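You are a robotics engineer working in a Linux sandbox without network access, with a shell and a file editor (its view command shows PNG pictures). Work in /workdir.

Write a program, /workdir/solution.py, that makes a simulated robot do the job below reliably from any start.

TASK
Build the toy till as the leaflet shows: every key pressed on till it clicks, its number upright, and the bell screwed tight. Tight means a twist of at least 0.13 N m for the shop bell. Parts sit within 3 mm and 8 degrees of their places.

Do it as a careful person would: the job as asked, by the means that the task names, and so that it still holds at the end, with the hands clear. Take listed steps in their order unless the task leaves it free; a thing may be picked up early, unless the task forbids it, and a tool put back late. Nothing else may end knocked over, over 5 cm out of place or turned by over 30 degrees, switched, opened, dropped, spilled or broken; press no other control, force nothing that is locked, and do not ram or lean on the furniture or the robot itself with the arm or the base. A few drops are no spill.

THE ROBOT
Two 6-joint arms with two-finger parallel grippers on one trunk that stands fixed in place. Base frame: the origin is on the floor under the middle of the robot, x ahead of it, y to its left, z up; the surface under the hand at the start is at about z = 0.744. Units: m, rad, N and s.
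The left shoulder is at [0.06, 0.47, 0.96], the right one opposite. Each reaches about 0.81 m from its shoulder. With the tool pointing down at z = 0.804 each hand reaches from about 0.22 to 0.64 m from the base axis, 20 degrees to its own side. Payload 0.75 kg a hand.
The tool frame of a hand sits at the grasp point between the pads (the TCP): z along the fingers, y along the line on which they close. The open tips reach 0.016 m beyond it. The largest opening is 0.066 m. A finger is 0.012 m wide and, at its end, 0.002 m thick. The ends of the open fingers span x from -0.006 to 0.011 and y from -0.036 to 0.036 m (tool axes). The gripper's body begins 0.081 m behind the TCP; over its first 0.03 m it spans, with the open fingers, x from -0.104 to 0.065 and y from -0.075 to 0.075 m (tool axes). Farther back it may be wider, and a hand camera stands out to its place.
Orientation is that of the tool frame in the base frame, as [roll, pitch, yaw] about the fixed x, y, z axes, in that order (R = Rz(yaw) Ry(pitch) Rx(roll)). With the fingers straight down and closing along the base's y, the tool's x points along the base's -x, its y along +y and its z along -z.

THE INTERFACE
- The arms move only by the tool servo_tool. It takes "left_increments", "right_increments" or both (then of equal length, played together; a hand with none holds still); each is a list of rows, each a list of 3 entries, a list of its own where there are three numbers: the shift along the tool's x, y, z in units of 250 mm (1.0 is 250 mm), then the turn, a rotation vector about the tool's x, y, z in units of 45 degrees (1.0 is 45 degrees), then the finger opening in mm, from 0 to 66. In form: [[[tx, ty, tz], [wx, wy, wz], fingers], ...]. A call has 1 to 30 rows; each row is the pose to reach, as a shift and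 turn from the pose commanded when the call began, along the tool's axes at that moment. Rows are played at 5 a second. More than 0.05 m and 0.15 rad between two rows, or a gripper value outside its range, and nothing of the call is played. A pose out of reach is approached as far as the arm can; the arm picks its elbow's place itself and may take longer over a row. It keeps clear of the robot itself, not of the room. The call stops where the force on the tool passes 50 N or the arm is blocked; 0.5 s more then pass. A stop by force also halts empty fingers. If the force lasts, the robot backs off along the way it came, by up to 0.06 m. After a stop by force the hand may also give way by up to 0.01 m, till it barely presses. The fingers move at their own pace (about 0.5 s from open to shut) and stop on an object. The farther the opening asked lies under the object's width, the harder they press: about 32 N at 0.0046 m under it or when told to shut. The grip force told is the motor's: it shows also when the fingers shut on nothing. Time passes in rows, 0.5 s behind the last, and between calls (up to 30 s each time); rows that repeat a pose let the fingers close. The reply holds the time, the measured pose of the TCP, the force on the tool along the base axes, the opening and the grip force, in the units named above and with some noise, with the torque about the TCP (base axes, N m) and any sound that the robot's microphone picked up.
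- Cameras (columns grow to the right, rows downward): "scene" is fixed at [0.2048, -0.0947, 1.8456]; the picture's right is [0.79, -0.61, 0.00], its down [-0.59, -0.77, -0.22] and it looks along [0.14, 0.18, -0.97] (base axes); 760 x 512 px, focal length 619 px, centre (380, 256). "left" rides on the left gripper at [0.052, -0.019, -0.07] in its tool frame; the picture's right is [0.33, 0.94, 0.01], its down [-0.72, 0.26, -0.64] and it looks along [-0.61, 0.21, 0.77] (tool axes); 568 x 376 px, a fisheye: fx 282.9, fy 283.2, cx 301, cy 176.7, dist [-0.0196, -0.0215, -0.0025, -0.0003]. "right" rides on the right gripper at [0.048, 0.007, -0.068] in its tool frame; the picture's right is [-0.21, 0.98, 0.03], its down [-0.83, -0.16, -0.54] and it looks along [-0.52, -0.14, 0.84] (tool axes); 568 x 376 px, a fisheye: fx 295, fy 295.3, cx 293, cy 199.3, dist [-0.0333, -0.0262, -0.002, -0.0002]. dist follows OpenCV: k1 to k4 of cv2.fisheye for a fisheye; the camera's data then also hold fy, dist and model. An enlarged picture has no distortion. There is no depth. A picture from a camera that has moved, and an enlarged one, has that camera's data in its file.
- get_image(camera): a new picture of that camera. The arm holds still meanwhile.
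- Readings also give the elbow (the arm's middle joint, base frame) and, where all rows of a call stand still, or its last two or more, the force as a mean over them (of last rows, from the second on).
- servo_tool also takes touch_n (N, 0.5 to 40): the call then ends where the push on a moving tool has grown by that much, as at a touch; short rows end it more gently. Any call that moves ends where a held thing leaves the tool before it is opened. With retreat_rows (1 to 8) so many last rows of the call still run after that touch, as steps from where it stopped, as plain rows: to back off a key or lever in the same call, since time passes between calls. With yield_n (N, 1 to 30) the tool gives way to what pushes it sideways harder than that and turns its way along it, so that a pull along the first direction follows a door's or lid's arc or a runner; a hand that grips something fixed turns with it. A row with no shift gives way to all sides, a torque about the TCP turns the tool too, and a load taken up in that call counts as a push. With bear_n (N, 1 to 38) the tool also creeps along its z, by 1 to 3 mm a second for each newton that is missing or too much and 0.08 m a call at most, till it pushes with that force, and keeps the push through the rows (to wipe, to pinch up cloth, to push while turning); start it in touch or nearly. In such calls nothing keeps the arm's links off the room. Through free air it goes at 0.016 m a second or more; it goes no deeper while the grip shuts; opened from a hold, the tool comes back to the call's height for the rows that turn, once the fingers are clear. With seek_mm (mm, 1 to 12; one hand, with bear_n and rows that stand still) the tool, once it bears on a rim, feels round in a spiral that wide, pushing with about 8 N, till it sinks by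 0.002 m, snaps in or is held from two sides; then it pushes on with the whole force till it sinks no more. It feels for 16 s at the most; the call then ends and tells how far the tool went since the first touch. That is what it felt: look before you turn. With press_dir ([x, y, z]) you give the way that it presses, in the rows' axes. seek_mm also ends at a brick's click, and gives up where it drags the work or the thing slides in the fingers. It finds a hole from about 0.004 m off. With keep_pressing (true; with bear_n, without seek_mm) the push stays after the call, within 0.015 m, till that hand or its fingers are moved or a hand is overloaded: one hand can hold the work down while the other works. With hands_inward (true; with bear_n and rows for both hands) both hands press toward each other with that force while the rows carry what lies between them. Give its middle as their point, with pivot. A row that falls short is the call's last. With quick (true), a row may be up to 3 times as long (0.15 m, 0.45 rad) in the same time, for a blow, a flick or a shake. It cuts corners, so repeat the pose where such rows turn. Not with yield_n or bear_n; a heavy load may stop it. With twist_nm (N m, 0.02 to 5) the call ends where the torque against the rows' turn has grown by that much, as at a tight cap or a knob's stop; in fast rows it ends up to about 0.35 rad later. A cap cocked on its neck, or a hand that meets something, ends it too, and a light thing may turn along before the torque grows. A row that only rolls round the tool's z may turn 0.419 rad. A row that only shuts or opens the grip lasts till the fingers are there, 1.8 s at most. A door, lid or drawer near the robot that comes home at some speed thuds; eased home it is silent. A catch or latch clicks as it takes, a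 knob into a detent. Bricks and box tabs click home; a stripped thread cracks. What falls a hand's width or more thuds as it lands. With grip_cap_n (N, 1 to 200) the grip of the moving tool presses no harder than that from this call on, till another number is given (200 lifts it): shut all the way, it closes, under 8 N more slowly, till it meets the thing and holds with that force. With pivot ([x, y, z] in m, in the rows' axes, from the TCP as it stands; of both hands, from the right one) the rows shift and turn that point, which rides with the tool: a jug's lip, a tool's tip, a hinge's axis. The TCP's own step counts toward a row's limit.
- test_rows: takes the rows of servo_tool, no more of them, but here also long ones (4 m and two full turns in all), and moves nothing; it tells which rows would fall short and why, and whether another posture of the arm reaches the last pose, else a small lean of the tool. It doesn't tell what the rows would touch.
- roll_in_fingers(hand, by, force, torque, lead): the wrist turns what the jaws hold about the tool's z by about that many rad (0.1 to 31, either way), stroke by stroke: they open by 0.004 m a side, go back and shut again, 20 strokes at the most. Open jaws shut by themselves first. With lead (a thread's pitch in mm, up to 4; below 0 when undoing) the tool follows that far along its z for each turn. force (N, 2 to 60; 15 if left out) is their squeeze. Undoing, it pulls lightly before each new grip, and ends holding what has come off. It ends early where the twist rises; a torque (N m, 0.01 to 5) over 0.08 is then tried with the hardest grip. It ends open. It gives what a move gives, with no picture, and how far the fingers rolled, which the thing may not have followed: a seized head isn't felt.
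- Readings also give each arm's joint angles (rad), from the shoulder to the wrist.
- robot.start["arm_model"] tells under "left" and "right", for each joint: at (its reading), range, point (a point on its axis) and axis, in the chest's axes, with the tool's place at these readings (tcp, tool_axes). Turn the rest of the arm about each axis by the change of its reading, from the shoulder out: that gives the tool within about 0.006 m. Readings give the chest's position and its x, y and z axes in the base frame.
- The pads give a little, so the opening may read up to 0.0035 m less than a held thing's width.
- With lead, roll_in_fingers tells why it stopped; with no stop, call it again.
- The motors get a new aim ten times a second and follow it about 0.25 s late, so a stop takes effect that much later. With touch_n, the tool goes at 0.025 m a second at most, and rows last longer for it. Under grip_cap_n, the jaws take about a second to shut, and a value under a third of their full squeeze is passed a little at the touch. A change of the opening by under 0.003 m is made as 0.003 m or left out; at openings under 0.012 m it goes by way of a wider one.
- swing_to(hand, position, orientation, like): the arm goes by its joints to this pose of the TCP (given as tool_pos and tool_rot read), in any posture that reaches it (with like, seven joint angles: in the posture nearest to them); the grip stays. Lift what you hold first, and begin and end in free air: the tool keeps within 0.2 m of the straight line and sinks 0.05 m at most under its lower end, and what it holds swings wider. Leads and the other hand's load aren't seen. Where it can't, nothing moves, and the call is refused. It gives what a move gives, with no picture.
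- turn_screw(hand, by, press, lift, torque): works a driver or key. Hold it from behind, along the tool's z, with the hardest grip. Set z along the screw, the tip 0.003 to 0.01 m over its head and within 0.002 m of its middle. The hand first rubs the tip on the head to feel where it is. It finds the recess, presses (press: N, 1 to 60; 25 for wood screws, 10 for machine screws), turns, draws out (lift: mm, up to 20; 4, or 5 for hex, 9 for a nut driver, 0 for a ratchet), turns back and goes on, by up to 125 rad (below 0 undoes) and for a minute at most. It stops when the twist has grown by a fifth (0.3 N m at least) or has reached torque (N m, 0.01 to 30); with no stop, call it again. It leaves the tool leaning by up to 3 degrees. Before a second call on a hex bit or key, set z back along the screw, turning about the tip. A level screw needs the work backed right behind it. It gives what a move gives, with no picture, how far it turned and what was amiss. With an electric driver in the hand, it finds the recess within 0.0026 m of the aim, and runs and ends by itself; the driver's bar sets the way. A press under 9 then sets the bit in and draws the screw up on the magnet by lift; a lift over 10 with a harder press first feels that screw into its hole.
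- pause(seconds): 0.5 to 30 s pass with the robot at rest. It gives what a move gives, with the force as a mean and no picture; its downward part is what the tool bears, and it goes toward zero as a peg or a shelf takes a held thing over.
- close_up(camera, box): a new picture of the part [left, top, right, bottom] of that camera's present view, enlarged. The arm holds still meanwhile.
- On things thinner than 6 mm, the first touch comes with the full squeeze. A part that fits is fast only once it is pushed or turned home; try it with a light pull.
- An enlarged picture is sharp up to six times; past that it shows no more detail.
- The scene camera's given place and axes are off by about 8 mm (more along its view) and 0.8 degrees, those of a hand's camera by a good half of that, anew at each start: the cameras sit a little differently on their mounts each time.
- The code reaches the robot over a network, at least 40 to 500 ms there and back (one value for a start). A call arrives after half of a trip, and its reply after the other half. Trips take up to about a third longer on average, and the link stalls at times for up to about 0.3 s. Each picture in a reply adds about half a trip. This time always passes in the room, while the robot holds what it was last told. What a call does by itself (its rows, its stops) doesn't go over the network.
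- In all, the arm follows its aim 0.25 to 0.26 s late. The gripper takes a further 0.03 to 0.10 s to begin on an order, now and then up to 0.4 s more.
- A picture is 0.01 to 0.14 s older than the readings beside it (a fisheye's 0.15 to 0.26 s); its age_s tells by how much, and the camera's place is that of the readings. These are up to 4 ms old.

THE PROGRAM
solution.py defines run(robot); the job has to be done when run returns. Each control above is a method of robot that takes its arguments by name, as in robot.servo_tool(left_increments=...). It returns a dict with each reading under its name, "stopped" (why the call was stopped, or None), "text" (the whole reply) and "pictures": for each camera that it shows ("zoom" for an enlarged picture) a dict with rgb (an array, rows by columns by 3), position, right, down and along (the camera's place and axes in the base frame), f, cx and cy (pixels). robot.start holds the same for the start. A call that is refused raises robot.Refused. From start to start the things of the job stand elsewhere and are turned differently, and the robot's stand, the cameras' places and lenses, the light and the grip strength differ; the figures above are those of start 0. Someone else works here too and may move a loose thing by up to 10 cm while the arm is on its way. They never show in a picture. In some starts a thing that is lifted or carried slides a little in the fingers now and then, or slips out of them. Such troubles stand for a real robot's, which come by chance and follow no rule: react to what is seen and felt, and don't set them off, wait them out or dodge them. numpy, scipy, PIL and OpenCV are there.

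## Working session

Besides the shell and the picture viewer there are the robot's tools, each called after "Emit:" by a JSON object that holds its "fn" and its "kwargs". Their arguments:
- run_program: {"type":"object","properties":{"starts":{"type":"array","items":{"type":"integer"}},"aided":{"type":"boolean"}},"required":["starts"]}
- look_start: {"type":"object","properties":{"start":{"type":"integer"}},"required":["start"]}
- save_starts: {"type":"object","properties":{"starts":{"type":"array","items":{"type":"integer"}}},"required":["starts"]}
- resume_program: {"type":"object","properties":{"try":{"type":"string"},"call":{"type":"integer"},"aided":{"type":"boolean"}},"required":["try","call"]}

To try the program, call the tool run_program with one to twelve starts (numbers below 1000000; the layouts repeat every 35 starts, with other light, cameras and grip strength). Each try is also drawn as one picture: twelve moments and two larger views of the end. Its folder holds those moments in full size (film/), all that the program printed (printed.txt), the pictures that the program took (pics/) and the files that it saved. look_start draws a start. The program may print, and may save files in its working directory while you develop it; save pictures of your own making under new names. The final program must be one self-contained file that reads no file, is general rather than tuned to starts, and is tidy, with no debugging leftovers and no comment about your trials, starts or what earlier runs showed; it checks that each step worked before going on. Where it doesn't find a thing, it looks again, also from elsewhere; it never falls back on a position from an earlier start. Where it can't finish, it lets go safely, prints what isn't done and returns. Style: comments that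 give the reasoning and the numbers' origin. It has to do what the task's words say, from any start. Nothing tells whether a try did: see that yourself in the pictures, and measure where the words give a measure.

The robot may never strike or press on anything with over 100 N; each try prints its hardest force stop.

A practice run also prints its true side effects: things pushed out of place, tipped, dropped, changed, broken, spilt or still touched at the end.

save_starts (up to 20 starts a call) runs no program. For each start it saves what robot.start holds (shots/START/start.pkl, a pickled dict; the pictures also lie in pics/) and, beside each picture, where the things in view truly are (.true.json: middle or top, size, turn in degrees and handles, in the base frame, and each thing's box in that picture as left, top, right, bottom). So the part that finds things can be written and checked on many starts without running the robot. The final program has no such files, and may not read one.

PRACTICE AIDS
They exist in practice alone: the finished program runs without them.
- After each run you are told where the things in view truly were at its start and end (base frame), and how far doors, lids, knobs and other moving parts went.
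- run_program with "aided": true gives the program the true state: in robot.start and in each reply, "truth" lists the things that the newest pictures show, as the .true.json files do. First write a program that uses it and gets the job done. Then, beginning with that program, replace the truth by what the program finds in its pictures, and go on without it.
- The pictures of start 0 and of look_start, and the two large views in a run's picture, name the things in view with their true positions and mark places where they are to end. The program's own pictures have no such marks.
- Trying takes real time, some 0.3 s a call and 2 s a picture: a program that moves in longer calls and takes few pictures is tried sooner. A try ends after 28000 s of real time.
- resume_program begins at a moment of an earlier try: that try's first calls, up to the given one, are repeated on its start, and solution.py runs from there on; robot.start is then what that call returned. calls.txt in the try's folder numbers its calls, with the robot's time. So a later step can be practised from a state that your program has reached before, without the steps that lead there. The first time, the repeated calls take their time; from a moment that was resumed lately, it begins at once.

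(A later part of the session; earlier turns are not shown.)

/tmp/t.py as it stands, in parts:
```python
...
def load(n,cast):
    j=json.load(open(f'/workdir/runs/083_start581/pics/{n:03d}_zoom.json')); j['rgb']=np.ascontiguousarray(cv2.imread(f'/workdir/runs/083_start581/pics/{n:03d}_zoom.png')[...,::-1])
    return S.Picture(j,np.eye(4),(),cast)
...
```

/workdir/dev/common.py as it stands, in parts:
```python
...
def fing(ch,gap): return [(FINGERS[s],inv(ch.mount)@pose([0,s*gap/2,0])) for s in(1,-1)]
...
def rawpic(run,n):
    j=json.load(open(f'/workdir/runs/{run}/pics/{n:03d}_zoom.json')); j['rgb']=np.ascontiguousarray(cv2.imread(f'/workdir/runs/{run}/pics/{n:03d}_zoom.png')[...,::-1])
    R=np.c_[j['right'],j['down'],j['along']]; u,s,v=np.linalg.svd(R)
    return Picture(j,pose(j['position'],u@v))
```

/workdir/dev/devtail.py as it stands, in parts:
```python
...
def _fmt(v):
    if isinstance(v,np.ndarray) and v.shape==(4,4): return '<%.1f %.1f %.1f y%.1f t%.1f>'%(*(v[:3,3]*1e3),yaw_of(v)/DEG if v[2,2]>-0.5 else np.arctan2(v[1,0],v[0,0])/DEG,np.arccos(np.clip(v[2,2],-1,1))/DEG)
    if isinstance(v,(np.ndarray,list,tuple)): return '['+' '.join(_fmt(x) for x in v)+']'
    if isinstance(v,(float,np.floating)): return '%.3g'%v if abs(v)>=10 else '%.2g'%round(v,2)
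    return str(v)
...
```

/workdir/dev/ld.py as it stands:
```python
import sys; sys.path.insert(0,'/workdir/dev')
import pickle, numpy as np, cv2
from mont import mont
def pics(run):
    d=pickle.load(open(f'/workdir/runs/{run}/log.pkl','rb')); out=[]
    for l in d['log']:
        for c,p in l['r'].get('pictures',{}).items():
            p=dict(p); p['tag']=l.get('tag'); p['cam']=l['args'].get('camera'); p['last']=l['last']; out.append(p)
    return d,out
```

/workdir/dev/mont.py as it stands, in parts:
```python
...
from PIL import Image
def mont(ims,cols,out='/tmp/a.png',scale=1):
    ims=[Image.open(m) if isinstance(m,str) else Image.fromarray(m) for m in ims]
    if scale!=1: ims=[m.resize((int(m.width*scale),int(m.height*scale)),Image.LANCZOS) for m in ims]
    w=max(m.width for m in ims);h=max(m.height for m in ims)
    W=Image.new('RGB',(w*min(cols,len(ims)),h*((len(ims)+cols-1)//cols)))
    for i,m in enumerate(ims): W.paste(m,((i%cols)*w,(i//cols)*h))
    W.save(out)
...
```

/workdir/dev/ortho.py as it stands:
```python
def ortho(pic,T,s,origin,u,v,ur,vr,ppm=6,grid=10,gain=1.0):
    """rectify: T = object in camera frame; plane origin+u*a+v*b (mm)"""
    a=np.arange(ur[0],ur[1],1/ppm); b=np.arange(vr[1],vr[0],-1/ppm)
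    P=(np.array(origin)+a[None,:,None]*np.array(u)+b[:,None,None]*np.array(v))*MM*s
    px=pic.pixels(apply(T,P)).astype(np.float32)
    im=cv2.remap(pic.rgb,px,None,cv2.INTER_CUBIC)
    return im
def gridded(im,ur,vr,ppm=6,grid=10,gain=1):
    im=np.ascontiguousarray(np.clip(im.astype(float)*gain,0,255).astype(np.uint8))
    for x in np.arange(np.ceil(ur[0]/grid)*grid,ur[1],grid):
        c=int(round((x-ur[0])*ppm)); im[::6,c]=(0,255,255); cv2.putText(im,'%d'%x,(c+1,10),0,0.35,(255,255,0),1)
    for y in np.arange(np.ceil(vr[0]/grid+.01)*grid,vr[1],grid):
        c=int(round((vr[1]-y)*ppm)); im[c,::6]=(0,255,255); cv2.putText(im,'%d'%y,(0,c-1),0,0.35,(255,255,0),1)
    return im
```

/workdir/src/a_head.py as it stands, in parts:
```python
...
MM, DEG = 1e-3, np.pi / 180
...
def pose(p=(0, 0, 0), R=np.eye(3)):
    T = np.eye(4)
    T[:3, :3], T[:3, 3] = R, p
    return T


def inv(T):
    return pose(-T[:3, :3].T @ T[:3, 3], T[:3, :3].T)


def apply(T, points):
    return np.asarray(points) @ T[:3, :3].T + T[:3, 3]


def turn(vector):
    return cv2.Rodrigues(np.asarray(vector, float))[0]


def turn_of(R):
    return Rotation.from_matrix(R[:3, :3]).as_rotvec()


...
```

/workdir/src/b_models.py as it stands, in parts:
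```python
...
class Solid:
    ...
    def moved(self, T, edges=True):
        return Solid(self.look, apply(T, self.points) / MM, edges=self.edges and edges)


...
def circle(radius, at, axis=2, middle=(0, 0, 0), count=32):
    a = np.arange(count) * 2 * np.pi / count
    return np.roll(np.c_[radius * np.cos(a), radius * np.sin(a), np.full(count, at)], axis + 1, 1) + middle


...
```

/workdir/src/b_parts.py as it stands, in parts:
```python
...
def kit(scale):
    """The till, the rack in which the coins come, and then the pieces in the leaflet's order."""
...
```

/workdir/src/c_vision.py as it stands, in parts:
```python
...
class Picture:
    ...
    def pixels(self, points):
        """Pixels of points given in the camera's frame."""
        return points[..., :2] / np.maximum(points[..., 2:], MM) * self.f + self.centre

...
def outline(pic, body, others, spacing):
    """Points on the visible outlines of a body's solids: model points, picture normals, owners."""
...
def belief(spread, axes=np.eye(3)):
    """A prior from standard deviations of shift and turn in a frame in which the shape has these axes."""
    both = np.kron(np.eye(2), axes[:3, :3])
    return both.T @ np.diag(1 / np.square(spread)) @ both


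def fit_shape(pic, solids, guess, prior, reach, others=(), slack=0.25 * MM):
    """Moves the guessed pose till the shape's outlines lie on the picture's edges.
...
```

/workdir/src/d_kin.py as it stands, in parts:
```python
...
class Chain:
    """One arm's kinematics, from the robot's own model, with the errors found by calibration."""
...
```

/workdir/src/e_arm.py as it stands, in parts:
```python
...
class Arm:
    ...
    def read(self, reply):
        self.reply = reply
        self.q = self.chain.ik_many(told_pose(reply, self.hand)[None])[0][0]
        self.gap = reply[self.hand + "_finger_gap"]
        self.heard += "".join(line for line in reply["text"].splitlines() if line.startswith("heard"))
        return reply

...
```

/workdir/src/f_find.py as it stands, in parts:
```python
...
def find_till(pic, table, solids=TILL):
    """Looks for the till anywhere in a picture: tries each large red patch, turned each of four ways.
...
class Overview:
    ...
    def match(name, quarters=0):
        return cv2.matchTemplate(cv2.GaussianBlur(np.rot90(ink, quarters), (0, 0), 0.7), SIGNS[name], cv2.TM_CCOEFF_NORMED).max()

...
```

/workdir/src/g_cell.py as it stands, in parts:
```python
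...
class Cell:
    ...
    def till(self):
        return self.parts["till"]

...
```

```bash
cd /workdir && cat > /tmp/m.py <<'E'
exec(open('/workdir/dev/common.py').read())
run='086_start714'
st=pickle.load(open('/workdir/shots/714/start.pkl','rb'))
scale=0.985
P=kit(scale); key=P['5']; till=P['till']
ch=Chain(st,'left')
def pic(n,gap):
    p=rawpic(run,n); p.fingers=fing(ch,gap); return p
np.set_printoptions(precision=2)
res={}
p=pic(763,0.066); T0=p.pose@find_till(p,0.744).T
solids=till.solids+[s.moved(P[k].place) for k in '7894' for s in P[k].solids]
for n in (744,747,763):
    p=pic(n,0.02 if n<760 else 0.066)
    T=inv(p.pose)@T0
    for r,s in((0.008,0.4*MM),(0.002,0.3*MM)):
        f=fit_shape(p,solids,T,belief([0.03]*3+[0.02]*3),r,p.fingers,s); T=f.T
    res[n]=p.pose@T; print(n,f.share,_fmt(res[n]))
seat=res[747]@key.place
for n in (740,745,758):
    p=pic(n,0.02)
    best=[]
    for dz in (0,3,6,9,12,15):
      for dx in (-3,0,3,6):
        T=inv(pic(745,0.02).pose)@seat; T[:3,3]=apply(inv(ch.mount),np.array([dx,0,dz])*MM)
        for r,s in((0.008,0.4*MM),(0.002,0.3*MM),(0.001,0.15*MM)):
            f=fit_shape(p,key.solids,T,belief([0.01]*3+[0.1]*3),r,p.fingers,s); T=f.T
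            if T is None: break
        if f.share: best.append((f.share,dz,T))
    for s,dz,T in sorted(best,key=lambda b:-b[0])[:6]:
        print(n,round(s,2),dz,'cam',T[:3,3]*1e3,'vs seat',_fmt(inv(seat)@p.pose@T), 'tool',(ch.mount@T)[:3,3]*1e3, turn_of(inv(seat)@p.pose@T)/DEG)
    if n==745: print('  at 747', _fmt(inv(seat)@pic(747,0.02).pose@max(best,key=lambda b:b[0])[2]))
E
OMP_NUM_THREADS=1 python3 /tmp/m.py
```

```text
744 0.9214285714285714 <372.5 -26.1 739.9 y-163.7 t0.3>
747 0.9283154121863799 <372.8 -26.3 739.7 y-163.7 t0.3>
763 0.9087136929460581 <372.4 -26.3 739.6 y-163.6 t0.3>
740 0.89 9 cam [ 11.25 -10.39  96.99] vs seat <40.5 -435.2 -2.0 y151.3 t6.5> tool [ 1.49  1.72 12.7 ] [  3.2    8.27 151.06]
740 0.88 0 cam [ 11.27 -10.39  97.06] vs seat <40.5 -435.2 -2.0 y151.1 t6.3> tool [ 1.45  1.75 12.76] [  2.93   8.12 150.95]
740 0.88 0 cam [ 11.27 -10.39  97.04] vs seat <40.5 -435.2 -2.0 y151.2 t6.4> tool [ 1.46  1.75 12.74] [  2.98   8.13 150.95]
740 0.88 0 cam [ 11.27 -10.39  97.03] vs seat <40.5 -435.2 -2.0 y151.2 t6.4> tool [ 1.46  1.75 12.74] [  2.99   8.14 150.95]
740 0.88 3 cam [ 11.27 -10.39  97.04] vs seat <40.5 -435.2 -2.0 y151.2 t6.4> tool [ 1.46  1.75 12.74] [  2.98   8.14 150.95]
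740 0.88 3 cam [ 11.27 -10.39  97.04] vs seat <40.5 -435.2 -2.0 y151.2 t6.4> tool [ 1.46  1.75 12.74] [  2.99   8.14 150.95]
745 0.98 6 cam [10.88 -9.65 97.28] vs seat <2.0 0.4 33.6 y1.8 t11.3> tool [ 0.67  1.54 12.45] [ 6.88 -8.98  1.76]
745 0.98 9 cam [10.88 -9.65 97.28] vs seat <2.0 0.4 33.5 y1.8 t11.3> tool [ 0.67  1.54 12.45] [ 6.88 -8.98  1.77]
745 0.98 15 cam [10.88 -9.65 97.27] vs seat <2.0 0.4 33.6 y1.8 t11.3> tool [ 0.68  1.54 12.45] [ 6.88 -8.99  1.76]
745 0.98 15 cam [10.88 -9.65 97.27] vs seat <2.0 0.4 33.6 y1.8 t11.3> tool [ 0.68  1.54 12.45] [ 6.88 -8.99  1.76]
745 0.97 15 cam [10.91 -9.68 97.78] vs seat <2.1 0.5 33.1 y1.8 t10.7> tool [ 0.39  1.62 12.86] [ 6.7  -8.29  1.76]
745 0.96 0 cam [10.93 -9.69 98.09] vs seat <2.2 0.5 32.8 y1.8 t10.2> tool [ 0.21  1.67 13.11] [ 6.54 -7.88  1.79]
  at 747 <-0.2 -1.1 20.0 y1.4 t11.2>
758 0.99 3 cam [10.87 -9.64 97.09] vs seat <-1.9 0.9 8.9 y1.7 t11.4> tool [ 0.78  1.52 12.29] [ 6.98 -8.97  1.69]
758 0.99 6 cam [10.87 -9.64 97.09] vs seat <-1.9 0.9 8.9 y1.7 t11.4> tool [ 0.78  1.52 12.29] [ 6.98 -8.97  1.69]
758 0.99 9 cam [10.87 -9.64 97.09] vs seat <-1.9 0.9 8.9 y1.7 t11.4> tool [ 0.78  1.52 12.29] [ 6.98 -8.97  1.69]
758 0.99 12 cam [10.87 -9.64 97.09] vs seat <-1.9 0.9 8.9 y1.7 t11.4> tool [ 0.78  1.52 12.29] [ 6.98 -8.97  1.69]
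758 0.99 15 cam [10.87 -9.64 97.09] vs seat <-1.9 0.9 8.9 y1.7 t11.4> tool [ 0.78  1.52 12.29] [ 6.98 -8.97  1.69]
758 0.98 6 cam [10.88 -9.64 97.01] vs seat <-2.0 0.9 9.0 y1.6 t11.4> tool [ 0.82  1.51 12.23] [ 6.98 -9.05  1.64]
```

```bash
cd /workdir && cat >> /tmp/m.py <<'E'
print('constrained')
ims=[]
def draw(p,T,solids,txt):
    im=p.rgb[...,::-1].copy()
    pts,_,_=outline(p,(solids,T),p.fingers,6)
    for u in p.pixels(apply(T,pts)): cv2.circle(im,tuple(np.int32(np.round(u))),2,(255,0,255),-1)
    im=np.ascontiguousarray(cv2.resize(im,(630,630))[::-1,::-1]); cv2.putText(im,txt,(3,20),0,0.6,(0,255,255),2); return im
for n in (740,745,758):
    p=pic(n,0.02)
    best=[]
    for d in (-6,-3,0,3,6,9):
        T=inv(pic(758,0.02).pose)@seat; T[:3,3]=np.array([10.88,-9.65,97.2])*MM*(1+d/97)
        for r,s in((0.004,0.3*MM),(0.001,0.2*MM)):
            f=fit_shape(p,key.solids,T,belief([0.01]*3+[0.003,0.003,0.05]),r,p.fingers,s); T=f.T
        best.append((f.share,d,T))
        print(n,round(f.share,2),d,'cam',T[:3,3]*1e3,'vs seat',_fmt(inv(seat)@p.pose@T), 'tool',(ch.mount@T)[:3,3]*1e3, turn_of(inv(seat)@p.pose@T)/DEG)
    b=max(best,key=lambda b:b[0]); ims.append(draw(p,b[2],key.solids,f'{n} upright {b[0]:.2f}'))
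for n in (740,745,758):
    p=pic(n,0.02)
    T=inv(pic(758,0.02).pose)@seat@pose(R=turn(np.array([6.98,-8.97,1.69])*DEG)); T[:3,3]=np.array([10.87,-9.64,97.09])*MM
    ims.append(draw(p,T,key.solids,f'{n} free'))
cv2.imwrite('/tmp/a.png',np.vstack([np.hstack(ims[:3]),np.hstack(ims[3:])]))
E
OMP_NUM_THREADS=1 python3 /tmp/m.py | sed -n '/constrained/,$p'
```

```text
constrained
740 0.89 -6 cam [ 11.7  -10.39  98.42] vs seat <39.8 -435.5 -3.3 y150.6 t1.1> tool [ 0.71  2.32 13.84] [  0.12   1.52 150.63]
740 0.89 -3 cam [ 11.7  -10.39  98.43] vs seat <39.8 -435.5 -3.3 y150.6 t1.1> tool [ 0.7   2.32 13.84] [  0.12   1.52 150.63]
740 0.89 0 cam [ 11.7  -10.39  98.43] vs seat <39.8 -435.5 -3.3 y150.6 t1.1> tool [ 0.7   2.32 13.84] [  0.11   1.53 150.63]
740 0.89 3 cam [ 11.7  -10.39  98.42] vs seat <39.8 -435.5 -3.3 y150.6 t1.1> tool [ 0.71  2.32 13.84] [  0.1    1.53 150.63]
740 0.85 6 cam [ 11.78 -10.33 109.23] vs seat <35.4 -434.7 -13.1 y150.4 t1.0> tool [-6.    3.6  22.21] [  0.28   1.3  150.42]
740 0.85 9 cam [ 11.78 -10.33 109.23] vs seat <35.4 -434.7 -13.1 y150.4 t1.0> tool [-6.    3.6  22.21] [  0.27   1.3  150.42]
745 0.92 -6 cam [ 11.7   -9.86 103.2 ] vs seat <3.9 1.8 28.1 y0.6 t0.1> tool [-2.64  2.96 17.22] [ 0.02 -0.11  0.61]
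745 0.92 -3 cam [ 11.7   -9.86 103.2 ] vs seat <3.9 1.8 28.1 y0.6 t0.1> tool [-2.64  2.96 17.22] [ 0.03 -0.1   0.61]
745 0.93 0 cam [ 11.7   -9.86 103.2 ] vs seat <3.9 1.8 28.1 y0.6 t0.1> tool [-2.64  2.96 17.23] [ 0.03 -0.1   0.61]
745 0.92 3 cam [ 11.7   -9.86 103.2 ] vs seat <3.9 1.8 28.1 y0.6 t0.1> tool [-2.64  2.96 17.23] [ 0.03 -0.1   0.61]
745 0.92 6 cam [ 11.7   -9.86 103.19] vs seat <3.9 1.8 28.1 y0.6 t0.1> tool [-2.64  2.96 17.22] [ 0.02 -0.1   0.62]
745 0.93 9 cam [ 11.7   -9.86 103.2 ] vs seat <3.9 1.8 28.1 y0.6 t0.1> tool [-2.64  2.96 17.23] [ 0.03 -0.1   0.62]
758 0.94 -6 cam [ 11.75  -9.85 103.14] vs seat <0.1 2.4 3.3 y0.2 t0.0> tool [-2.6   3.   17.17] [ 0.01 -0.01  0.18]
758 0.94 -3 cam [ 11.73  -9.86 103.13] vs seat <0.0 2.4 3.3 y0.3 t0.0> tool [-2.6   2.98 17.17] [ 0.01 -0.01  0.3 ]
758 0.94 0 cam [ 11.73  -9.86 103.14] vs seat <0.1 2.4 3.3 y0.3 t0.0> tool [-2.6   2.98 17.17] [ 0.01 -0.01  0.3 ]
758 0.94 3 cam [ 11.73  -9.86 103.14] vs seat <0.1 2.4 3.3 y0.3 t0.0> tool [-2.6   2.98 17.17] [ 0.01 -0.01  0.3 ]
758 0.93 6 cam [ 11.74  -9.85 103.14] vs seat <0.1 2.4 3.3 y0.3 t0.0> tool [-2.6   2.99 17.17] [ 0.01 -0.    0.26]
758 0.84 9 cam [ 11.58  -9.9  113.3 ] vs seat <4.0 3.4 -6.0 y0.4 t0.0> tool [-8.88  3.94 25.1 ] [-0.01 -0.02  0.36]
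```

View /tmp/a.png

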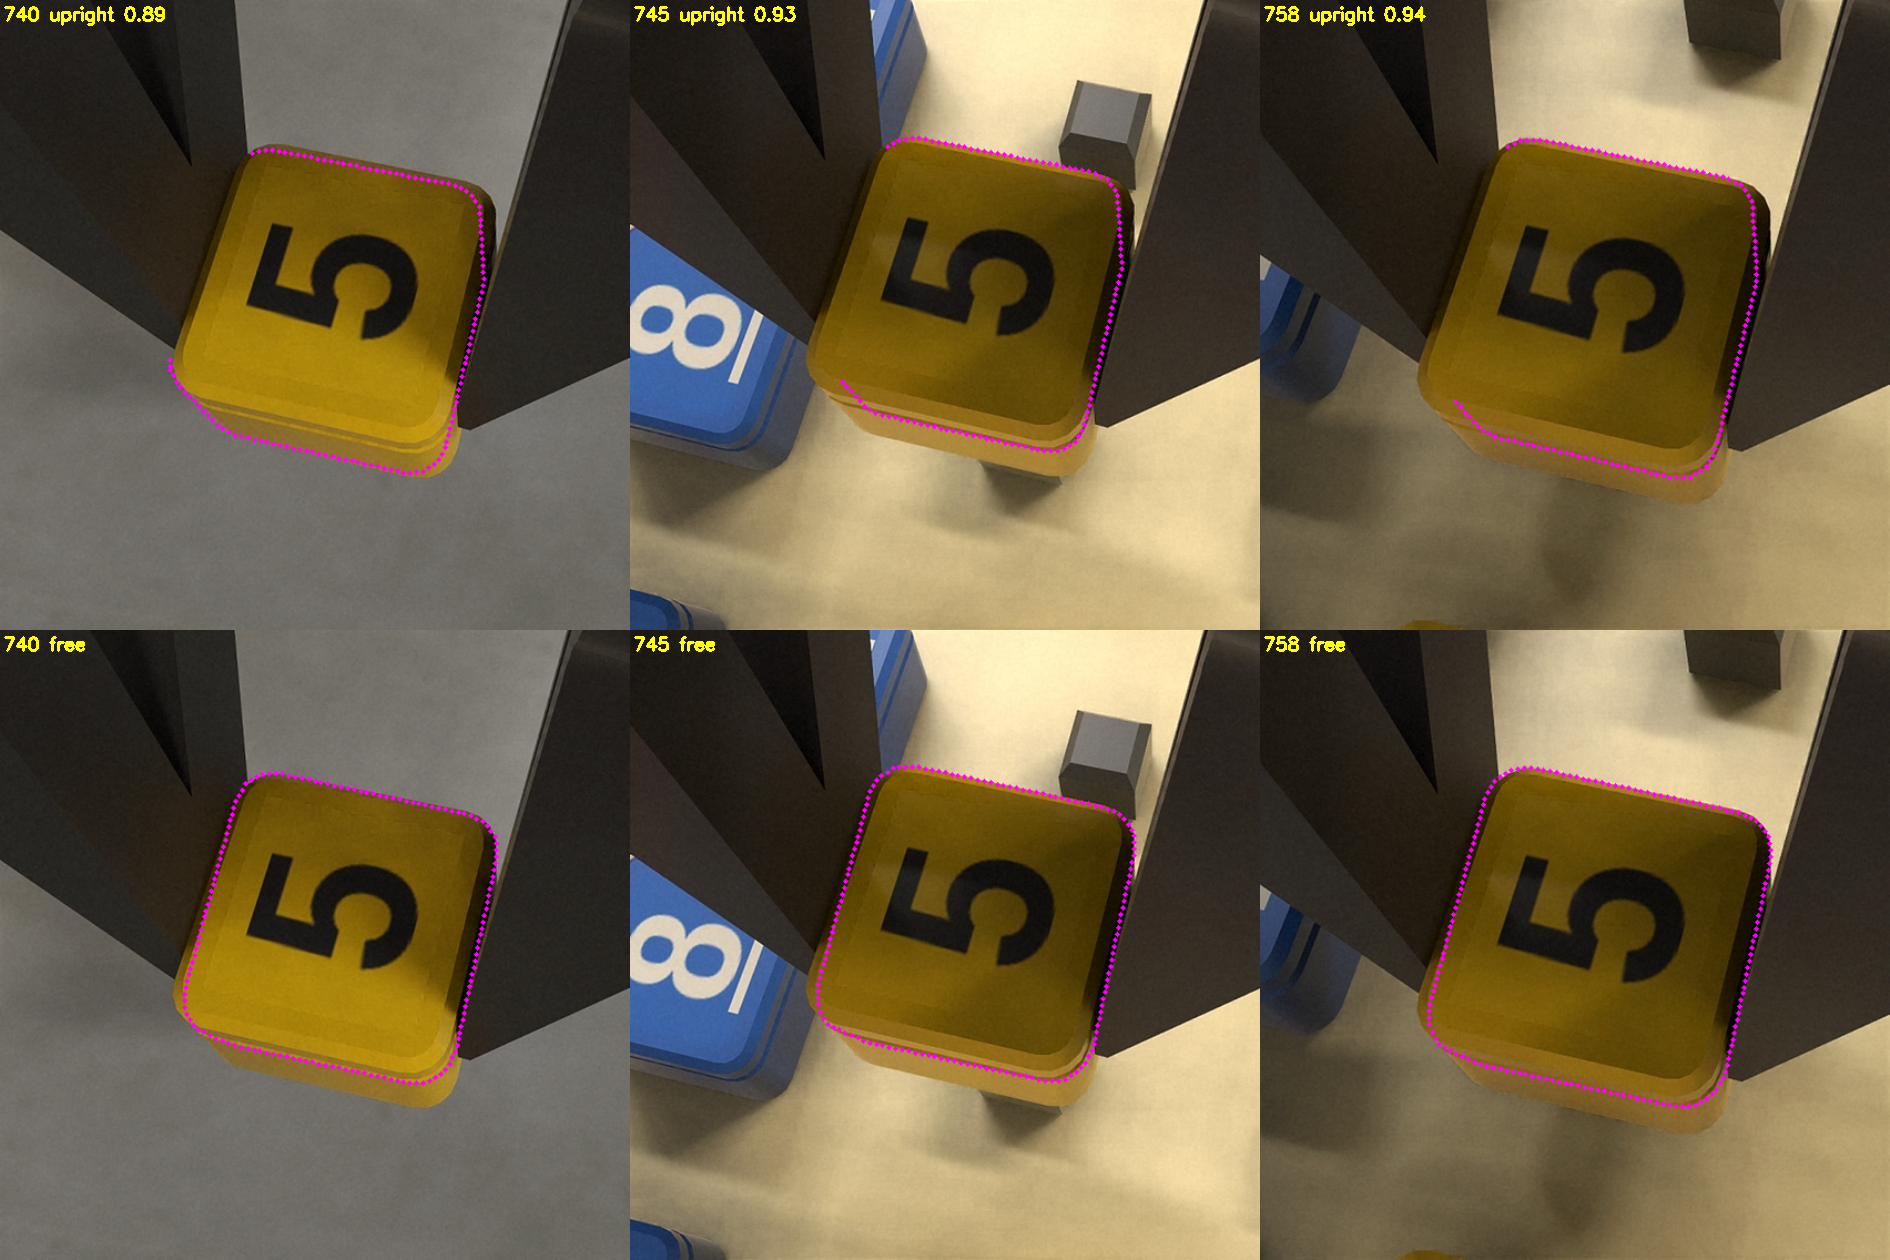

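```bash
cd /workdir && ls -t dev | head -60; grep -l "see_held\|cap" dev/*.py; ls runs/*/looks.pkl | wc -l; ls runs/*/looks.pkl | tail -60 | tr '\n' ' '; df -h . | tail -1
```

```text
casts.py
callof.py
pos.py
common.py
held_eval.py
held_lib.py
held_set.py
margin.py
knob2.py
knob.py
diffs.py
t_plan2.py
t_tow.py
devtail.py
raw.py
ends.py
t_plan.py
final.py
heldlib.py
heldset.py
t_bell.py
t_held.py
digest.py
cat.py
t_find.py
n.sh
joints.py
sub.py
forces.py
show.py
ortho.py
tillobs.pkl
cal.pkl
build.sh
fit_parts.py
fit_fing.py
ba.py
cal.py
fit_till.py
ld.py
base0.py
mont.py
kin0.py
dev/digest.py
dev/held_eval.py
dev/held_set.py
dev/heldset.py
dev/t_held.py
123
runs/048_start4100/looks.pkl runs/048_start5136/looks.pkl runs/048_start6151/looks.pkl runs/048_start7170/looks.pkl runs/048_start8186/looks.pkl runs/049_start3084/looks.pkl runs/052_start223/looks.pkl runs/053_start223/looks.pkl runs/054_start226/looks.pkl runs/054_start239/looks.pkl runs/054_start240/looks.pkl runs/054_start241/looks.pkl runs/054_start242/looks.pkl runs/054_start243/looks.pkl runs/054_start258/looks.pkl runs/054_start260/looks.pkl runs/056_start220/looks.pkl runs/056_start228/looks.pkl runs/056_start231/looks.pkl runs/056_start232/looks.pkl runs/057_start237/looks.pkl runs/057_start238/looks.pkl runs/057_start251/looks.pkl runs/057_start255/looks.pkl runs/057_start256/looks.pkl runs/057_start263/looks.pkl runs/057_start266/looks.pkl runs/057_start278/looks.pkl runs/060_start292/looks.pkl runs/060_start294/looks.pkl runs/060_start295/looks.pkl runs/060_start309/looks.pkl runs/060_start323/looks.pkl runs/060_start329/looks.pkl runs/060_start336/looks.pkl runs/060_start344/looks.pkl runs/061_start294/looks.pkl runs/061_start357/looks.pkl runs/061_start364/looks.pkl runs/061_start371/looks.pkl runs/061_start380/looks.pkl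 runs/061_start393/looks.pkl runs/061_start411/looks.pkl runs/061_start425/looks.pkl runs/063_start506/looks.pkl runs/066_start232/looks.pkl runs/067_start522/looks.pkl runs/067_start523/looks.pkl runs/067_start524/looks.pkl runs/067_start525/looks.pkl runs/067_start526/looks.pkl runs/067_start527/looks.pkl runs/067_start547/looks.pkl runs/067_start582/looks.pkl runs/071_start535/looks.pkl runs/072_start535/looks.pkl runs/075_start543/looks.pkl runs/076_start543/looks.pkl runs/079_start558/looks.pkl runs/080_start558/looks.pkl /dev/vda        252G  7.0G   75G   9% /
```

```bash
cd /workdir && cat src/c_vision.py
```

```text
# ---------------------------------------------------------------- fitting shapes to pictures

def lit_tints(log):
    """The log colours, less their green, of a sample of the pixels that are lighter than the fingers and the floor."""
    some = log[::8, ::8].reshape(-1, 3)
    return (some - some[:, 1:2])[some[:, 1] >= min(4.3, some[:, 1].max())]


class Picture:
    """An enlarged (so undistorted) picture, with the best estimate of its camera's pose. Given no colour cast, it takes its own."""

    def __init__(self, data, camera_pose, fingers=(), cast=None):
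        self.rgb, self.pose, self.fingers = data["rgb"], camera_pose, list(fingers)
        self.f, self.centre = data["f"], np.array([data["cx"], data["cy"]]) - 0.5
        self.size = np.array(self.rgb.shape[1::-1])
        # In logarithms, light and colour cast drop out of the step across an edge.
        log = np.log(cv2.GaussianBlur(self.rgb.astype(np.float32), (0, 0), 0.7) + 12)
        self.cast = np.median(lit_tints(log), 0) if cast is None else cast
        self.log, self.blurs = log - self.cast, {}

    def blurred(self, sigma):
        if sigma not in self.blurs:
            self.blurs[sigma] = cv2.GaussianBlur(self.log, (0, 0), sigma)
        return self.blurs[sigma]

    def forget(self):
        """Drops the image and keeps its geometry."""
        self.rgb = self.log = self.blurs = None

    def pixels(self, points):
        """Pixels of points given in the camera's frame."""
        return points[..., :2] / np.maximum(points[..., 2:], MM) * self.f + self.centre

    def rays(self, pixels):
        flat = (pixels - self.centre) / self.f
        return np.concatenate([flat, np.ones_like(flat[..., :1])], -1)

    def inside(self, pixels, margin=0):
        return np.all((pixels >= margin) & (pixels <= self.size - 1 - margin), -1)


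def sample(image, pixels):
    flat = pixels.reshape(pixels.shape[0], -1, 2).astype(np.float32)
    out = cv2.remap(image, flat, None, cv2.INTER_LINEAR, borderMode=cv2.BORDER_REPLICATE)
    return out.reshape(pixels.shape[:-1] + image.shape[2:])


def first_hits(rays, bodies):
    """Depth and number of the first solid on each camera ray; bodies are (solids, pose)."""
    depth, which, count = np.full(len(rays), np.inf), np.full(len(rays), -1), 0
    for solids, T in bodies:
        origin, ways = inv(T)[:3, 3], rays @ T[:3, :3]
        along = unit(ways)
        for solid in solids:
            to = solid.middle - origin
            near = np.flatnonzero(to @ to - (along @ to) ** 2 < solid.radius ** 2)
            if len(near):
                rate = ways[near] @ solid.planes[:, :3].T + 1e-15
                t = -(solid.planes[:, :3] @ origin + solid.planes[:, 3]) / rate
                enter, leave = np.where(rate < 0, t, 0).max(1), np.where(rate > 0, t, np.inf).min(1)
                hit = (enter < leave) & (enter < depth[near])
                depth[near[hit]], which[near[hit]] = enter[hit], count
            count += 1
    return depth, which


def before_camera(points, T):
    """The corners of a convex solid at pose T, cut off 1 cm before the camera."""
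    depth = apply(T, points)[:, 2] - 0.01
    front, back = depth > 0, depth <= 0
    share = depth[front, None] / (depth[front, None] - depth[back])
    cuts = points[front, None] + share[..., None] * (points[back] - points[front, None])
    return np.vstack([points[front], cuts.reshape(-1, 3)])


def outline(pic, body, others, spacing):
    """Points on the visible outlines of a body's solids: model points, picture normals, owners."""
    solids, T = body
    points, normals, owners = [np.zeros((0, 3))], [np.zeros((0, 2))], [np.zeros(0, int)]
    for k, solid in enumerate(solids):
        model = before_camera(solid.points, T)
        if solid.look is None or len(model) < 4:
            continue
        corners = apply(T, model)
        px = pic.pixels(corners)
        a = cv2.convexHull(px.astype(np.float32), returnPoints=False)[:, 0]
        b = np.roll(a, -1)
        length = norm(px[b] - px[a]) + 1e-9
        ends = np.cumsum(length)
        at = np.arange(spacing / 2, min(ends[-1], 4000 * spacing), spacing)
        side = np.searchsorted(ends, at)
        a, b, share = a[side], b[side], 1 - (ends[side] - at) / length[side]
        share = share * corners[a, 2] / (share * corners[a, 2] + (1 - share) * corners[b, 2])
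        points.append(model[a] + share[:, None] * (model[b] - model[a]))
        normals.append((px[b] - px[a])[:, ::-1] * [1, -1] / length[side, None])
        owners.append(np.full(len(at), k))
    points, normals, owners = np.vstack(points), np.vstack(normals), np.concatenate(owners)
    keep = pic.inside(pic.pixels(apply(T, points)), 4)
    points, normals, owners = points[keep], normals[keep], owners[keep]
    seen = apply(T, points)
    px, n = pic.pixels(seen), len(points)
    bodies = [body] + list(others)
    depth, which = first_hits(pic.rays(np.vstack([px - 1.5 * normals, px + 3 * normals])), bodies)
    looks = np.array([s.look or "" for b in bodies for s in b[0]] + ["behind"])
    # An edge counts where its own colour lies inside, and outside another one that is no nearer.
    keep = (looks[which[:n]] == looks[owners]) & (looks[which[n:]] != looks[owners])
    keep &= depth[n:] > seen[:, 2] * (1 - 12 / pic.f) - MM
    keep &= np.array([s.edges for s in solids])[owners]
    return points[keep], normals[keep], owners[keep]


def edge_strength(step, weights):
    """How well colour steps (inside less outside) suit each point's look; 1 is a clear edge."""
    shape = (len(weights),) + (1,) * (step.ndim - 2)
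    signed = np.sum(step * weights[:, :3].reshape(*shape, 3), -1)
    return signed + weights[:, 3].reshape(shape) * norm(step)


def best_shift(pic, px, normals, weights, reach):
    """The shift of the whole outline, up to reach pixels, that puts it on the clearest edges."""
    some = slice(None, None, max(1, len(px) // 160))
    px, normals, weights = px[some], normals[some], weights[some]
    grain = max(reach / 14, 1.5)
    log = pic.blurred(0.75 * 1.5 ** round(np.log(grain / 1.5) / np.log(1.5)))
    line = np.arange(-round(reach / grain), round(reach / grain) + 1) * grain
    shifts = np.stack(np.meshgrid(line, line), -1).reshape(-1, 2)
    at, side = px[:, None] + shifts, grain * normals[:, None]
    strength = edge_strength(sample(log, at - side) - sample(log, at + side), weights)
    score = np.mean(np.clip(strength, -0.5, 1.5) * pic.inside(at), 0)
    score *= 1 - 0.15 * (norm(shifts) / reach) ** 2
    return shifts[score.argmax()], grain, score.max()


def edge_peaks(pic, px, normals, weights, reach):
    """Offsets and strengths of the edges met along each normal, within reach pixels."""
    line = np.arange(-reach - 3, reach + 4)
    at = px[:, None] + line[:, None] * normals[:, None]
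    along = normals[:, None, ::-1] * [-1, 1]
    profile = sum(sample(pic.log, at + k * along) for k in (-1.5, 0, 1.5)) / 3
    step = (profile[:, :-4] + profile[:, 1:-3] - profile[:, 3:-1] - profile[:, 4:]) / 2
    strength = edge_strength(step, weights)
    a, b, c = strength[:, :-2], strength[:, 1:-1], strength[:, 2:]
    peak = (b >= a) & (b > c) & (b > 0.35) & pic.inside(at[:, 3:-3], 2)
    offsets = line[3:-3] + np.clip(0.5 * (a - c) / np.minimum(a - 2 * b + c, -1e-9), -0.5, 0.5)
    return offsets, np.where(peak, np.minimum(b, 1.5), 0)


class Fit:
    """A shape's pose in the camera's frame, the share of its outline found, and how sure the pose is."""

    def __init__(self, T, share=0.0, information=np.zeros((6, 6))):
        self.T, self.share, self.information = T, share, information


def belief(spread, axes=np.eye(3)):
    """A prior from standard deviations of shift and turn in a frame in which the shape has these axes."""
    both = np.kron(np.eye(2), axes[:3, :3])
    return both.T @ np.diag(1 / np.square(spread)) @ both


def fit_shape(pic, solids, guess, prior, reach, others=(), slack=0.25 * MM):
    """Moves the guessed pose till the shape's outlines lie on the picture's edges.

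    prior: how sure the guess is (inverse covariance of shift and turn in the shape's axes);
    reach: how far off the guess may be, across the view; others: bodies that may hide it.
    """
    T = guess
    spacing = np.clip(len(outline(pic, (solids, T), others, 6)[0]) / 6, 2, 6)          # in pixels; closer on a small outline
    points, normals, owners = outline(pic, (solids, T), others, spacing)
    if len(points) < 12:
        return Fit(guess)
    looks = np.array([LOOKS.get(s.look, (0, 0, 0, 0)) for s in solids])
    seen = apply(T, points)
    per_m = pic.f / np.median(seen[:, 2])
    fine = max(slack * per_m, 0.7)
    shift, grain, _ = best_shift(pic, pic.pixels(seen), normals, looks[owners], reach * per_m)
    T = shifted(T, np.r_[shift / per_m, 0])
    wide = max(2.5 * grain, 4 * fine)
    for widths in ([wide, wide, wide * 0.7], np.geomspace(wide * 0.6, 1.5 * fine, 4), [1.5 * fine, fine, fine]):
        points, normals, owners = outline(pic, (solids, T), others, spacing)
        if len(points) < 12:
            return Fit(guess)
        start = pic.pixels(apply(T, points))
        offsets, strengths = edge_peaks(pic, start, normals, looks[owners], int(2.5 * widths[0]) + 1)
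        rows = np.arange(len(points))
        for width in widths:
            seen = apply(T, points)
            misses = offsets - np.sum((pic.pixels(seen) - start) * normals, 1)[:, None]
            merit = strengths * np.exp(-0.5 * (misses / (1.5 * width)) ** 2)
            best = merit.argmax(1)
            miss, weight = misses[rows, best], np.minimum(merit[rows, best], 1)
            slope = np.c_[normals, -np.sum(normals * seen[:, :2], 1) / seen[:, 2]] * pic.f / seen[:, 2:]
            slope = slope @ T[:3, :3]
            J = np.c_[slope, np.cross(points, slope)]
            # Neighbouring points err alike, so about four of them count as one reading.
            Jw = J * (weight / (4 * width * fine))[:, None]
            information = Jw.T @ J
            T = nudge(T, np.linalg.solve(information + prior, Jw.T @ miss + prior @ step_to(T, guess)))
    good = (strengths[rows, best] > 0) & (np.abs(miss) < 2 * fine)
    return Fit(T, good.mean(), information)
```

```bash
cd /workdir; cmp solution.py old/final_084.py && echo same; for f in held_set held_lib held_eval; do echo "## $f"; cat dev/$f.py; done; ls -la /tmp/*.pkl dev/*.pkl 2>/dev/null; grep -n "LOOKS" -A6 src/b_models.py | head -30
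```

```text
same
## held_set
exec(open('/workdir/dev/common.py').read())
import re
C=[]
for f in sorted(glob.glob('/workdir/runs/05*/notes.txt')+glob.glob('/workdir/runs/04[78]*/notes.txt')):
    r=f.split('/')[-2]
    if not glob.glob(f'/workdir/runs/{r}/cp/*.pkl') or r.startswith('053'): continue
    F={}
    for x in stream(f'/workdir/runs/{r}/fits.pkl'): F.setdefault(x[0],[]).append(x)
    L={d['n']:d for d in stream(f'/workdir/runs/{r}/looks.pkl')}; s=cell_at(r).scale; first=True
    for l in open(f):
        if ' grip ' in l: first=True
        m=re.match(r'#(\d+) \d+s see_held (\S+) (\S+) (\S+) \[(.*)\]',l)
        if not m: continue
        n,name,sh,step=int(m[1]),m[2],float(m[3]),np.array(m[5].split(),float)/1e3
        x=min(F[n][1::2] or F[n],key=lambda x:abs(x[2]-sh)); d=L[n]; res=d['mount']@x[3]
        C.append(dict(r=r,n=n,name=name,share=sh,scale=s,look=d,res=res,prior=inv(nudge(np.eye(4),step))@res,first=first)); first=False
pickle.dump(C,open('/tmp/held.pkl','wb')); print(len(C),sum(c['name'] in STEMS for c in C))
## held_lib
exec(open('/workdir/dev/common.py').read())
C=pickle.load(open('/tmp/held.pkl','rb'))
def pic_of(c):
    d=c['look']; rgb=np.ascontiguousarray(cv2.imread(f"/workdir/runs/{c['r']}/pics/{d['file']}")[...,::-1])
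    return Picture(dict(rgb=rgb,f=d['f'],cx=d['centre'][0]+.5,cy=d['centre'][1]+.5),d['pose'],[(FINGERS[s],inv(d['mount'])@pose([0,s*d['gap']/2,0])) for s in(1,-1)])
import functools
kit=functools.lru_cache(None)(kit)
## held_eval
exec(open('/workdir/dev/held_lib.py').read())
K=[c for c in C if c['name'] in STEMS][int(sys.argv[1])::2]; out=[]
for c in K:
    pic=pic_of(c); part=kit(c['scale'])[c['name']]; mount=c['look']['mount']; H=c['prior']
    ray=unit((apply(H,part.middle)-mount[:3,3])*[1,0,1])
    cap=[block(part.colour,20.85,56.85 if part.name=='total' else 20.85,3.7,7.5,2.85,bevel=1).resized(c['scale'])]
    def fitted(sol,reach,depth):
        held=pose(depth*ray)@H
        prior=belief([4*MM,.2*MM,2*MM,.005,.003,.005],held)
        rough=fit_shape(pic,sol,inv(mount)@held,prior,reach,pic.fingers,reach/14)
        f=fit_shape(pic,sol,rough.T,prior,MM,pic.fingers,.2*MM)
        return f.share,f.T
    fs=[fitted(part.solids,4*MM,0),fitted(cap,4*MM,0),fitted(part.solids,1.5*MM,0)]
    if fs[0][0]<.95 or norm((mount@fs[0][1]-H)[:3,3])>2*MM: fs+=[fitted(part.solids,3*MM,-3*MM),fitted(part.solids,3*MM,3*MM),fitted(part.solids,9*MM,0),fitted(cap,1.5*MM,0)]
    out.append((c['r'],c['n'],fs))
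pickle.dump(out,open(f'/tmp/he{sys.argv[1]}.pkl','wb'))
-rw-r--r-- 1 agent agent  7747152 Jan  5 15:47 /tmp/bellpics.pkl
-rw-r--r-- 1 agent agent     5004 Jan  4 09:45 /tmp/cal.pkl
-rw-r--r-- 1 agent agent    46805 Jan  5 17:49 /tmp/cases0.pkl
-rw-r--r-- 1 agent agent    48994 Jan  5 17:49 /tmp/cases1.pkl
-rw-r--r-- 1 agent agent  2247158 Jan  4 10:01 /tmp/dig.pkl
-rw-r--r-- 1 agent agent   527424 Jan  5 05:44 /tmp/he0.pkl
-rw-r--r-- 1 agent agent   534667 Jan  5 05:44 /tmp/he1.pkl
-rw-r--r-- 1 agent agent  2060751 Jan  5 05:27 /tmp/held.pkl
-rw-r--r-- 1 agent agent    33357 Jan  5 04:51 /tmp/knob.pkl
-rw-r--r-- 1 agent agent   184176 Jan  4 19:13 /tmp/r0.pkl
-rw-r--r-- 1 agent agent   204378 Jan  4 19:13 /tmp/r1.pkl
-rw-r--r-- 1 agent agent    27671 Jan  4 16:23 /tmp/rows.pkl
-rw-r--r-- 1 agent agent   363793 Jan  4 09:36 /tmp/tillobs.pkl
-rw-r--r-- 1 agent agent 33694535 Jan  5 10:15 /tmp/tops1.pkl
-rw-r--r-- 1 agent agent 31783664 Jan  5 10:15 /tmp/tops2.pkl
-rw-r--r-- 1 agent agent     5004 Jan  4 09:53 dev/cal.pkl
-rw-r--r-- 1 agent agent   363793 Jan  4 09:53 dev/tillobs.pkl
7:LOOKS = {
8-    "red": (2, -2, 0, 0), "cream": (-2, 2, 0, 0), "dark": (-2.5, 0, 0, 0), "shade": (-2, -2, 0, 0),
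9-    "blue": (-2, 0, 2, 0), "yellow": (0, 2, -2, 0), "green": (-2.5, 2.5, 0, 0), "wood": (3, 0, -3, 0),
10-    "brown": (0, 0, 0, 3), "grey": (0, 0, 0, 7), "chrome": (0, 0, 0, 10),
11-}
12-
13-
```

```bash
cd /workdir && cat > /tmp/e1.py <<'E'
exec(open('/workdir/dev/held_lib.py').read())
R={(r,n):fs for k in (0,1) for r,n,fs in pickle.load(open(f'/tmp/he{k}.pkl','rb'))}
K=[c for c in C if (c['r'],c['n']) in R]
print(len(K))
A=[]
for c in K:
    fs=R[c['r'],c['n']]; m=c['look']['mount']; pz=(inv(m)@c['prior'])[2,3]
    A.append((fs[0][0],fs[1][0],(fs[0][1][2,3]-pz)*1e3,(fs[1][1][2,3]-pz)*1e3,c['first']))
A=np.array(A)
sel=(A[:,0]>=0.9)
print('full>=0.9',sel.sum(),'dz pct',np.percentile(A[sel,2],[1,5,25,50,75,95,99]))
print('cap share pct',np.percentile(A[sel,1],[5,25,50,75,95]),'cap-full dz',np.percentile(A[sel,3]-A[sel,2],[1,5,25,50,75,95,99]))
for c,a in zip(K,A):
    if a[0]>=0.8 and a[2]>2.5: print(c['r'],c['n'],c['name'],np.array2string(a,precision=2))
E
OMP_NUM_THREADS=1 python3 /tmp/e1.py
```

```text
1336
full>=0.9 1131 dz pct [-1.7 -0.8 -0.2  0.1  0.6  2.   3.6]
cap share pct [0.6 0.7 0.9 1.  1. ] cap-full dz [-4.5 -2.2 -1.3 -0.7 -0.1  3.  11.4]
047_start139 714 total [0.97 0.63 2.84 1.56 1.  ]
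047_start141 197 total [1.   0.92 3.03 0.33 1.  ]
047_start143 414 total [0.96 0.95 2.68 2.9  1.  ]
047_start147 607 6 [0.87 0.99 5.12 2.85 0.  ]
047_start167 298 7 [0.8  0.82 4.59 0.41 1.  ]
047_start168 630 7 [1.   0.97 3.89 3.04 0.  ]
048_start2067 276 3 [1.   1.   2.62 2.62 1.  ]
048_start2067 782 total [0.95 0.9  3.38 2.99 1.  ]
048_start3084 677 7 [ 0.94  0.82  3.01 -1.96  1.  ]
048_start3084 937 total [ 1.    0.9   3.35 -1.47  1.  ]
048_start3084 941 total [0.92 0.99 2.64 1.82 0.  ]
048_start6151 291 0 [0.95 0.96 4.59 2.1  1.  ]
054_start241 256 1 [0.95 0.95 3.12 1.79 0.  ]
054_start242 570 8 [0.82 0.8  2.79 2.59 1.  ]
054_start242 700 1 [0.93 0.92 4.53 0.14 1.  ]
056_start228 291 total [0.94 0.56 2.6  2.18 1.  ]
056_start228 323 9 [0.94 0.9  3.66 3.7  1.  ]
056_start231 184 4 [1.   0.72 3.67 0.99 1.  ]
056_start231 199 total [ 0.96  0.91  3.77 -0.79  1.  ]
056_start231 633 8 [0.94 0.95 3.67 2.44 1.  ]
056_start231 657 9 [0.99 0.86 2.79 1.61 1.  ]
056_start231 680 4 [0.96 0.82 4.39 3.56 1.  ]
056_start231 705 5 [0.99 0.86 3.06 1.91 1.  ]
056_start231 783 2 [0.96 0.96 3.6  2.89 1.  ]
056_start231 866 total [ 1.    0.78  4.76 -0.82  1.  ]
057_start237 714 2 [ 0.81  0.96  7.25 -0.06  0.  ]
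057_start238 293 2 [ 0.87  1.   11.69  0.06  1.  ]
057_start238 830 total [ 0.98  0.73  2.54 -2.5   1.  ]
057_start255 588 8 [0.81 1.   9.64 2.53 0.  ]
057_start263 222 total [0.8  0.97 2.73 2.3  1.  ]
057_start263 255 9 [0.93 0.93 4.55 4.88 1.  ]
057_start263 711 5 [0.97 0.94 3.96 4.06 1.  ]
057_start266 731 8 [1.   0.83 3.54 3.29 1.  ]
057_start266 781 4 [1.   0.92 2.65 2.76 1.  ]
057_start266 804 5 [1.   0.9  3.19 3.08 1.  ]
057_start266 872 2 [1.   0.99 3.32 0.68 1.  ]
```

```bash
cd /workdir && cat > /tmp/e2.py <<'E'
import glob,re,numpy as np
keys=set('0123456789')|{'total'}
n=0; outs=[]
for f in sorted(glob.glob('/workdir/runs/0[4-8]*/notes.txt')):
    L=open(f).read().split('\n'); i=0
    while i<len(L):
        m=re.match(r'#(\d+) \d+s slide_in (\S+) (\S+) <(\S+) (\S+) (\S+)',L[i])
        if m and m[2] in keys:
            if 'snap' in L[i-1]: outs.append((float(m[6]),float(m[3])))
            if m[3]=='36':
                if 'snap' not in L[i-1]:
                    print(f.split('/')[-2],'|',' | '.join(l[:75] for l in L[i:i+6] if 'see_till' not in l and 'judge' not in l))
        i+=1
o=np.array(outs); print(len(o),np.percentile(o[:,0],[0,1,5,50,95,99,100]),{f:int((o[:,1]==f).sum()) for f in set(o[:,1])})
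E
python3 /tmp/e2.py; cat runs/0[78]*/printed.txt | grep -i "key" | grep -v "Not done" | sort | uniq -c | sort -rn | head -20
```

```text
048_start8186 | #690 1015s slide_in 4 36 <-2.3 -0.6 3.6 y0.3 t0.4> | #691 1015s see_held 4 0.67 21.3 [-1.8 -0.09 2.4 -0.05 1.2 -2] | #691 1015s TROUBLE the key 4 is not on its stem  | #693 1018s see_held 4 0.67 21.3 [-0.15 -0.01 0.25 0.55 0.52 -0.59] | #696 1024s see_held 4 0.67 21.3 [2.3 0.2 -3.4 -3 1.8 0.05] | #697 1024s set_down 0
057_start255 | #598 1013s slide_in 8 36 <-0.4 0.7 3.4 y0.1 t0.4> | #599 1013s see_held 8 0.82 20.7 [0.01 -0.05 0.04 -1.5 -0.48 -1.2] | #605 1020s proud 8 0.03 <-0.0 0.1 -0.2 y-0.1 t0.0> | #609 1026s proud 8 0.24 <0.2 0.1 -0.5 y-0.5 t0.0>
935 [-6.    -1.766 -1.1    0.     0.9    1.766  5.   ] {np.float64(2.0): 183, np.float64(8.0): 1, np.float64(10.0): 498, np.float64(18.0): 215, np.float64(27.0): 38}
      5 the key total is not to be found
      5 the key 5 is not to be found
      5 no hand can take the key 1 from where it lies
      1 the key total is not seen in its seat
      1 the key 8 doesn't go into its seat
      1 the key 5 is not seen in its seat
      1 the fingers shut to 14.2 mm on the key total
      1 the fingers shut to 0.0 mm on the key 9
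      1 the fingers shut to 0.0 mm on the key 8
      1 the fingers shut to 0.0 mm on the key 6
      1 the fingers shut to 0.0 mm on the key 4
      1 the fingers shut to 0.0 mm on the key 1
      1 something lies where the key 5 was to be set down
      1 something lies where the key 3 was to be set down
```

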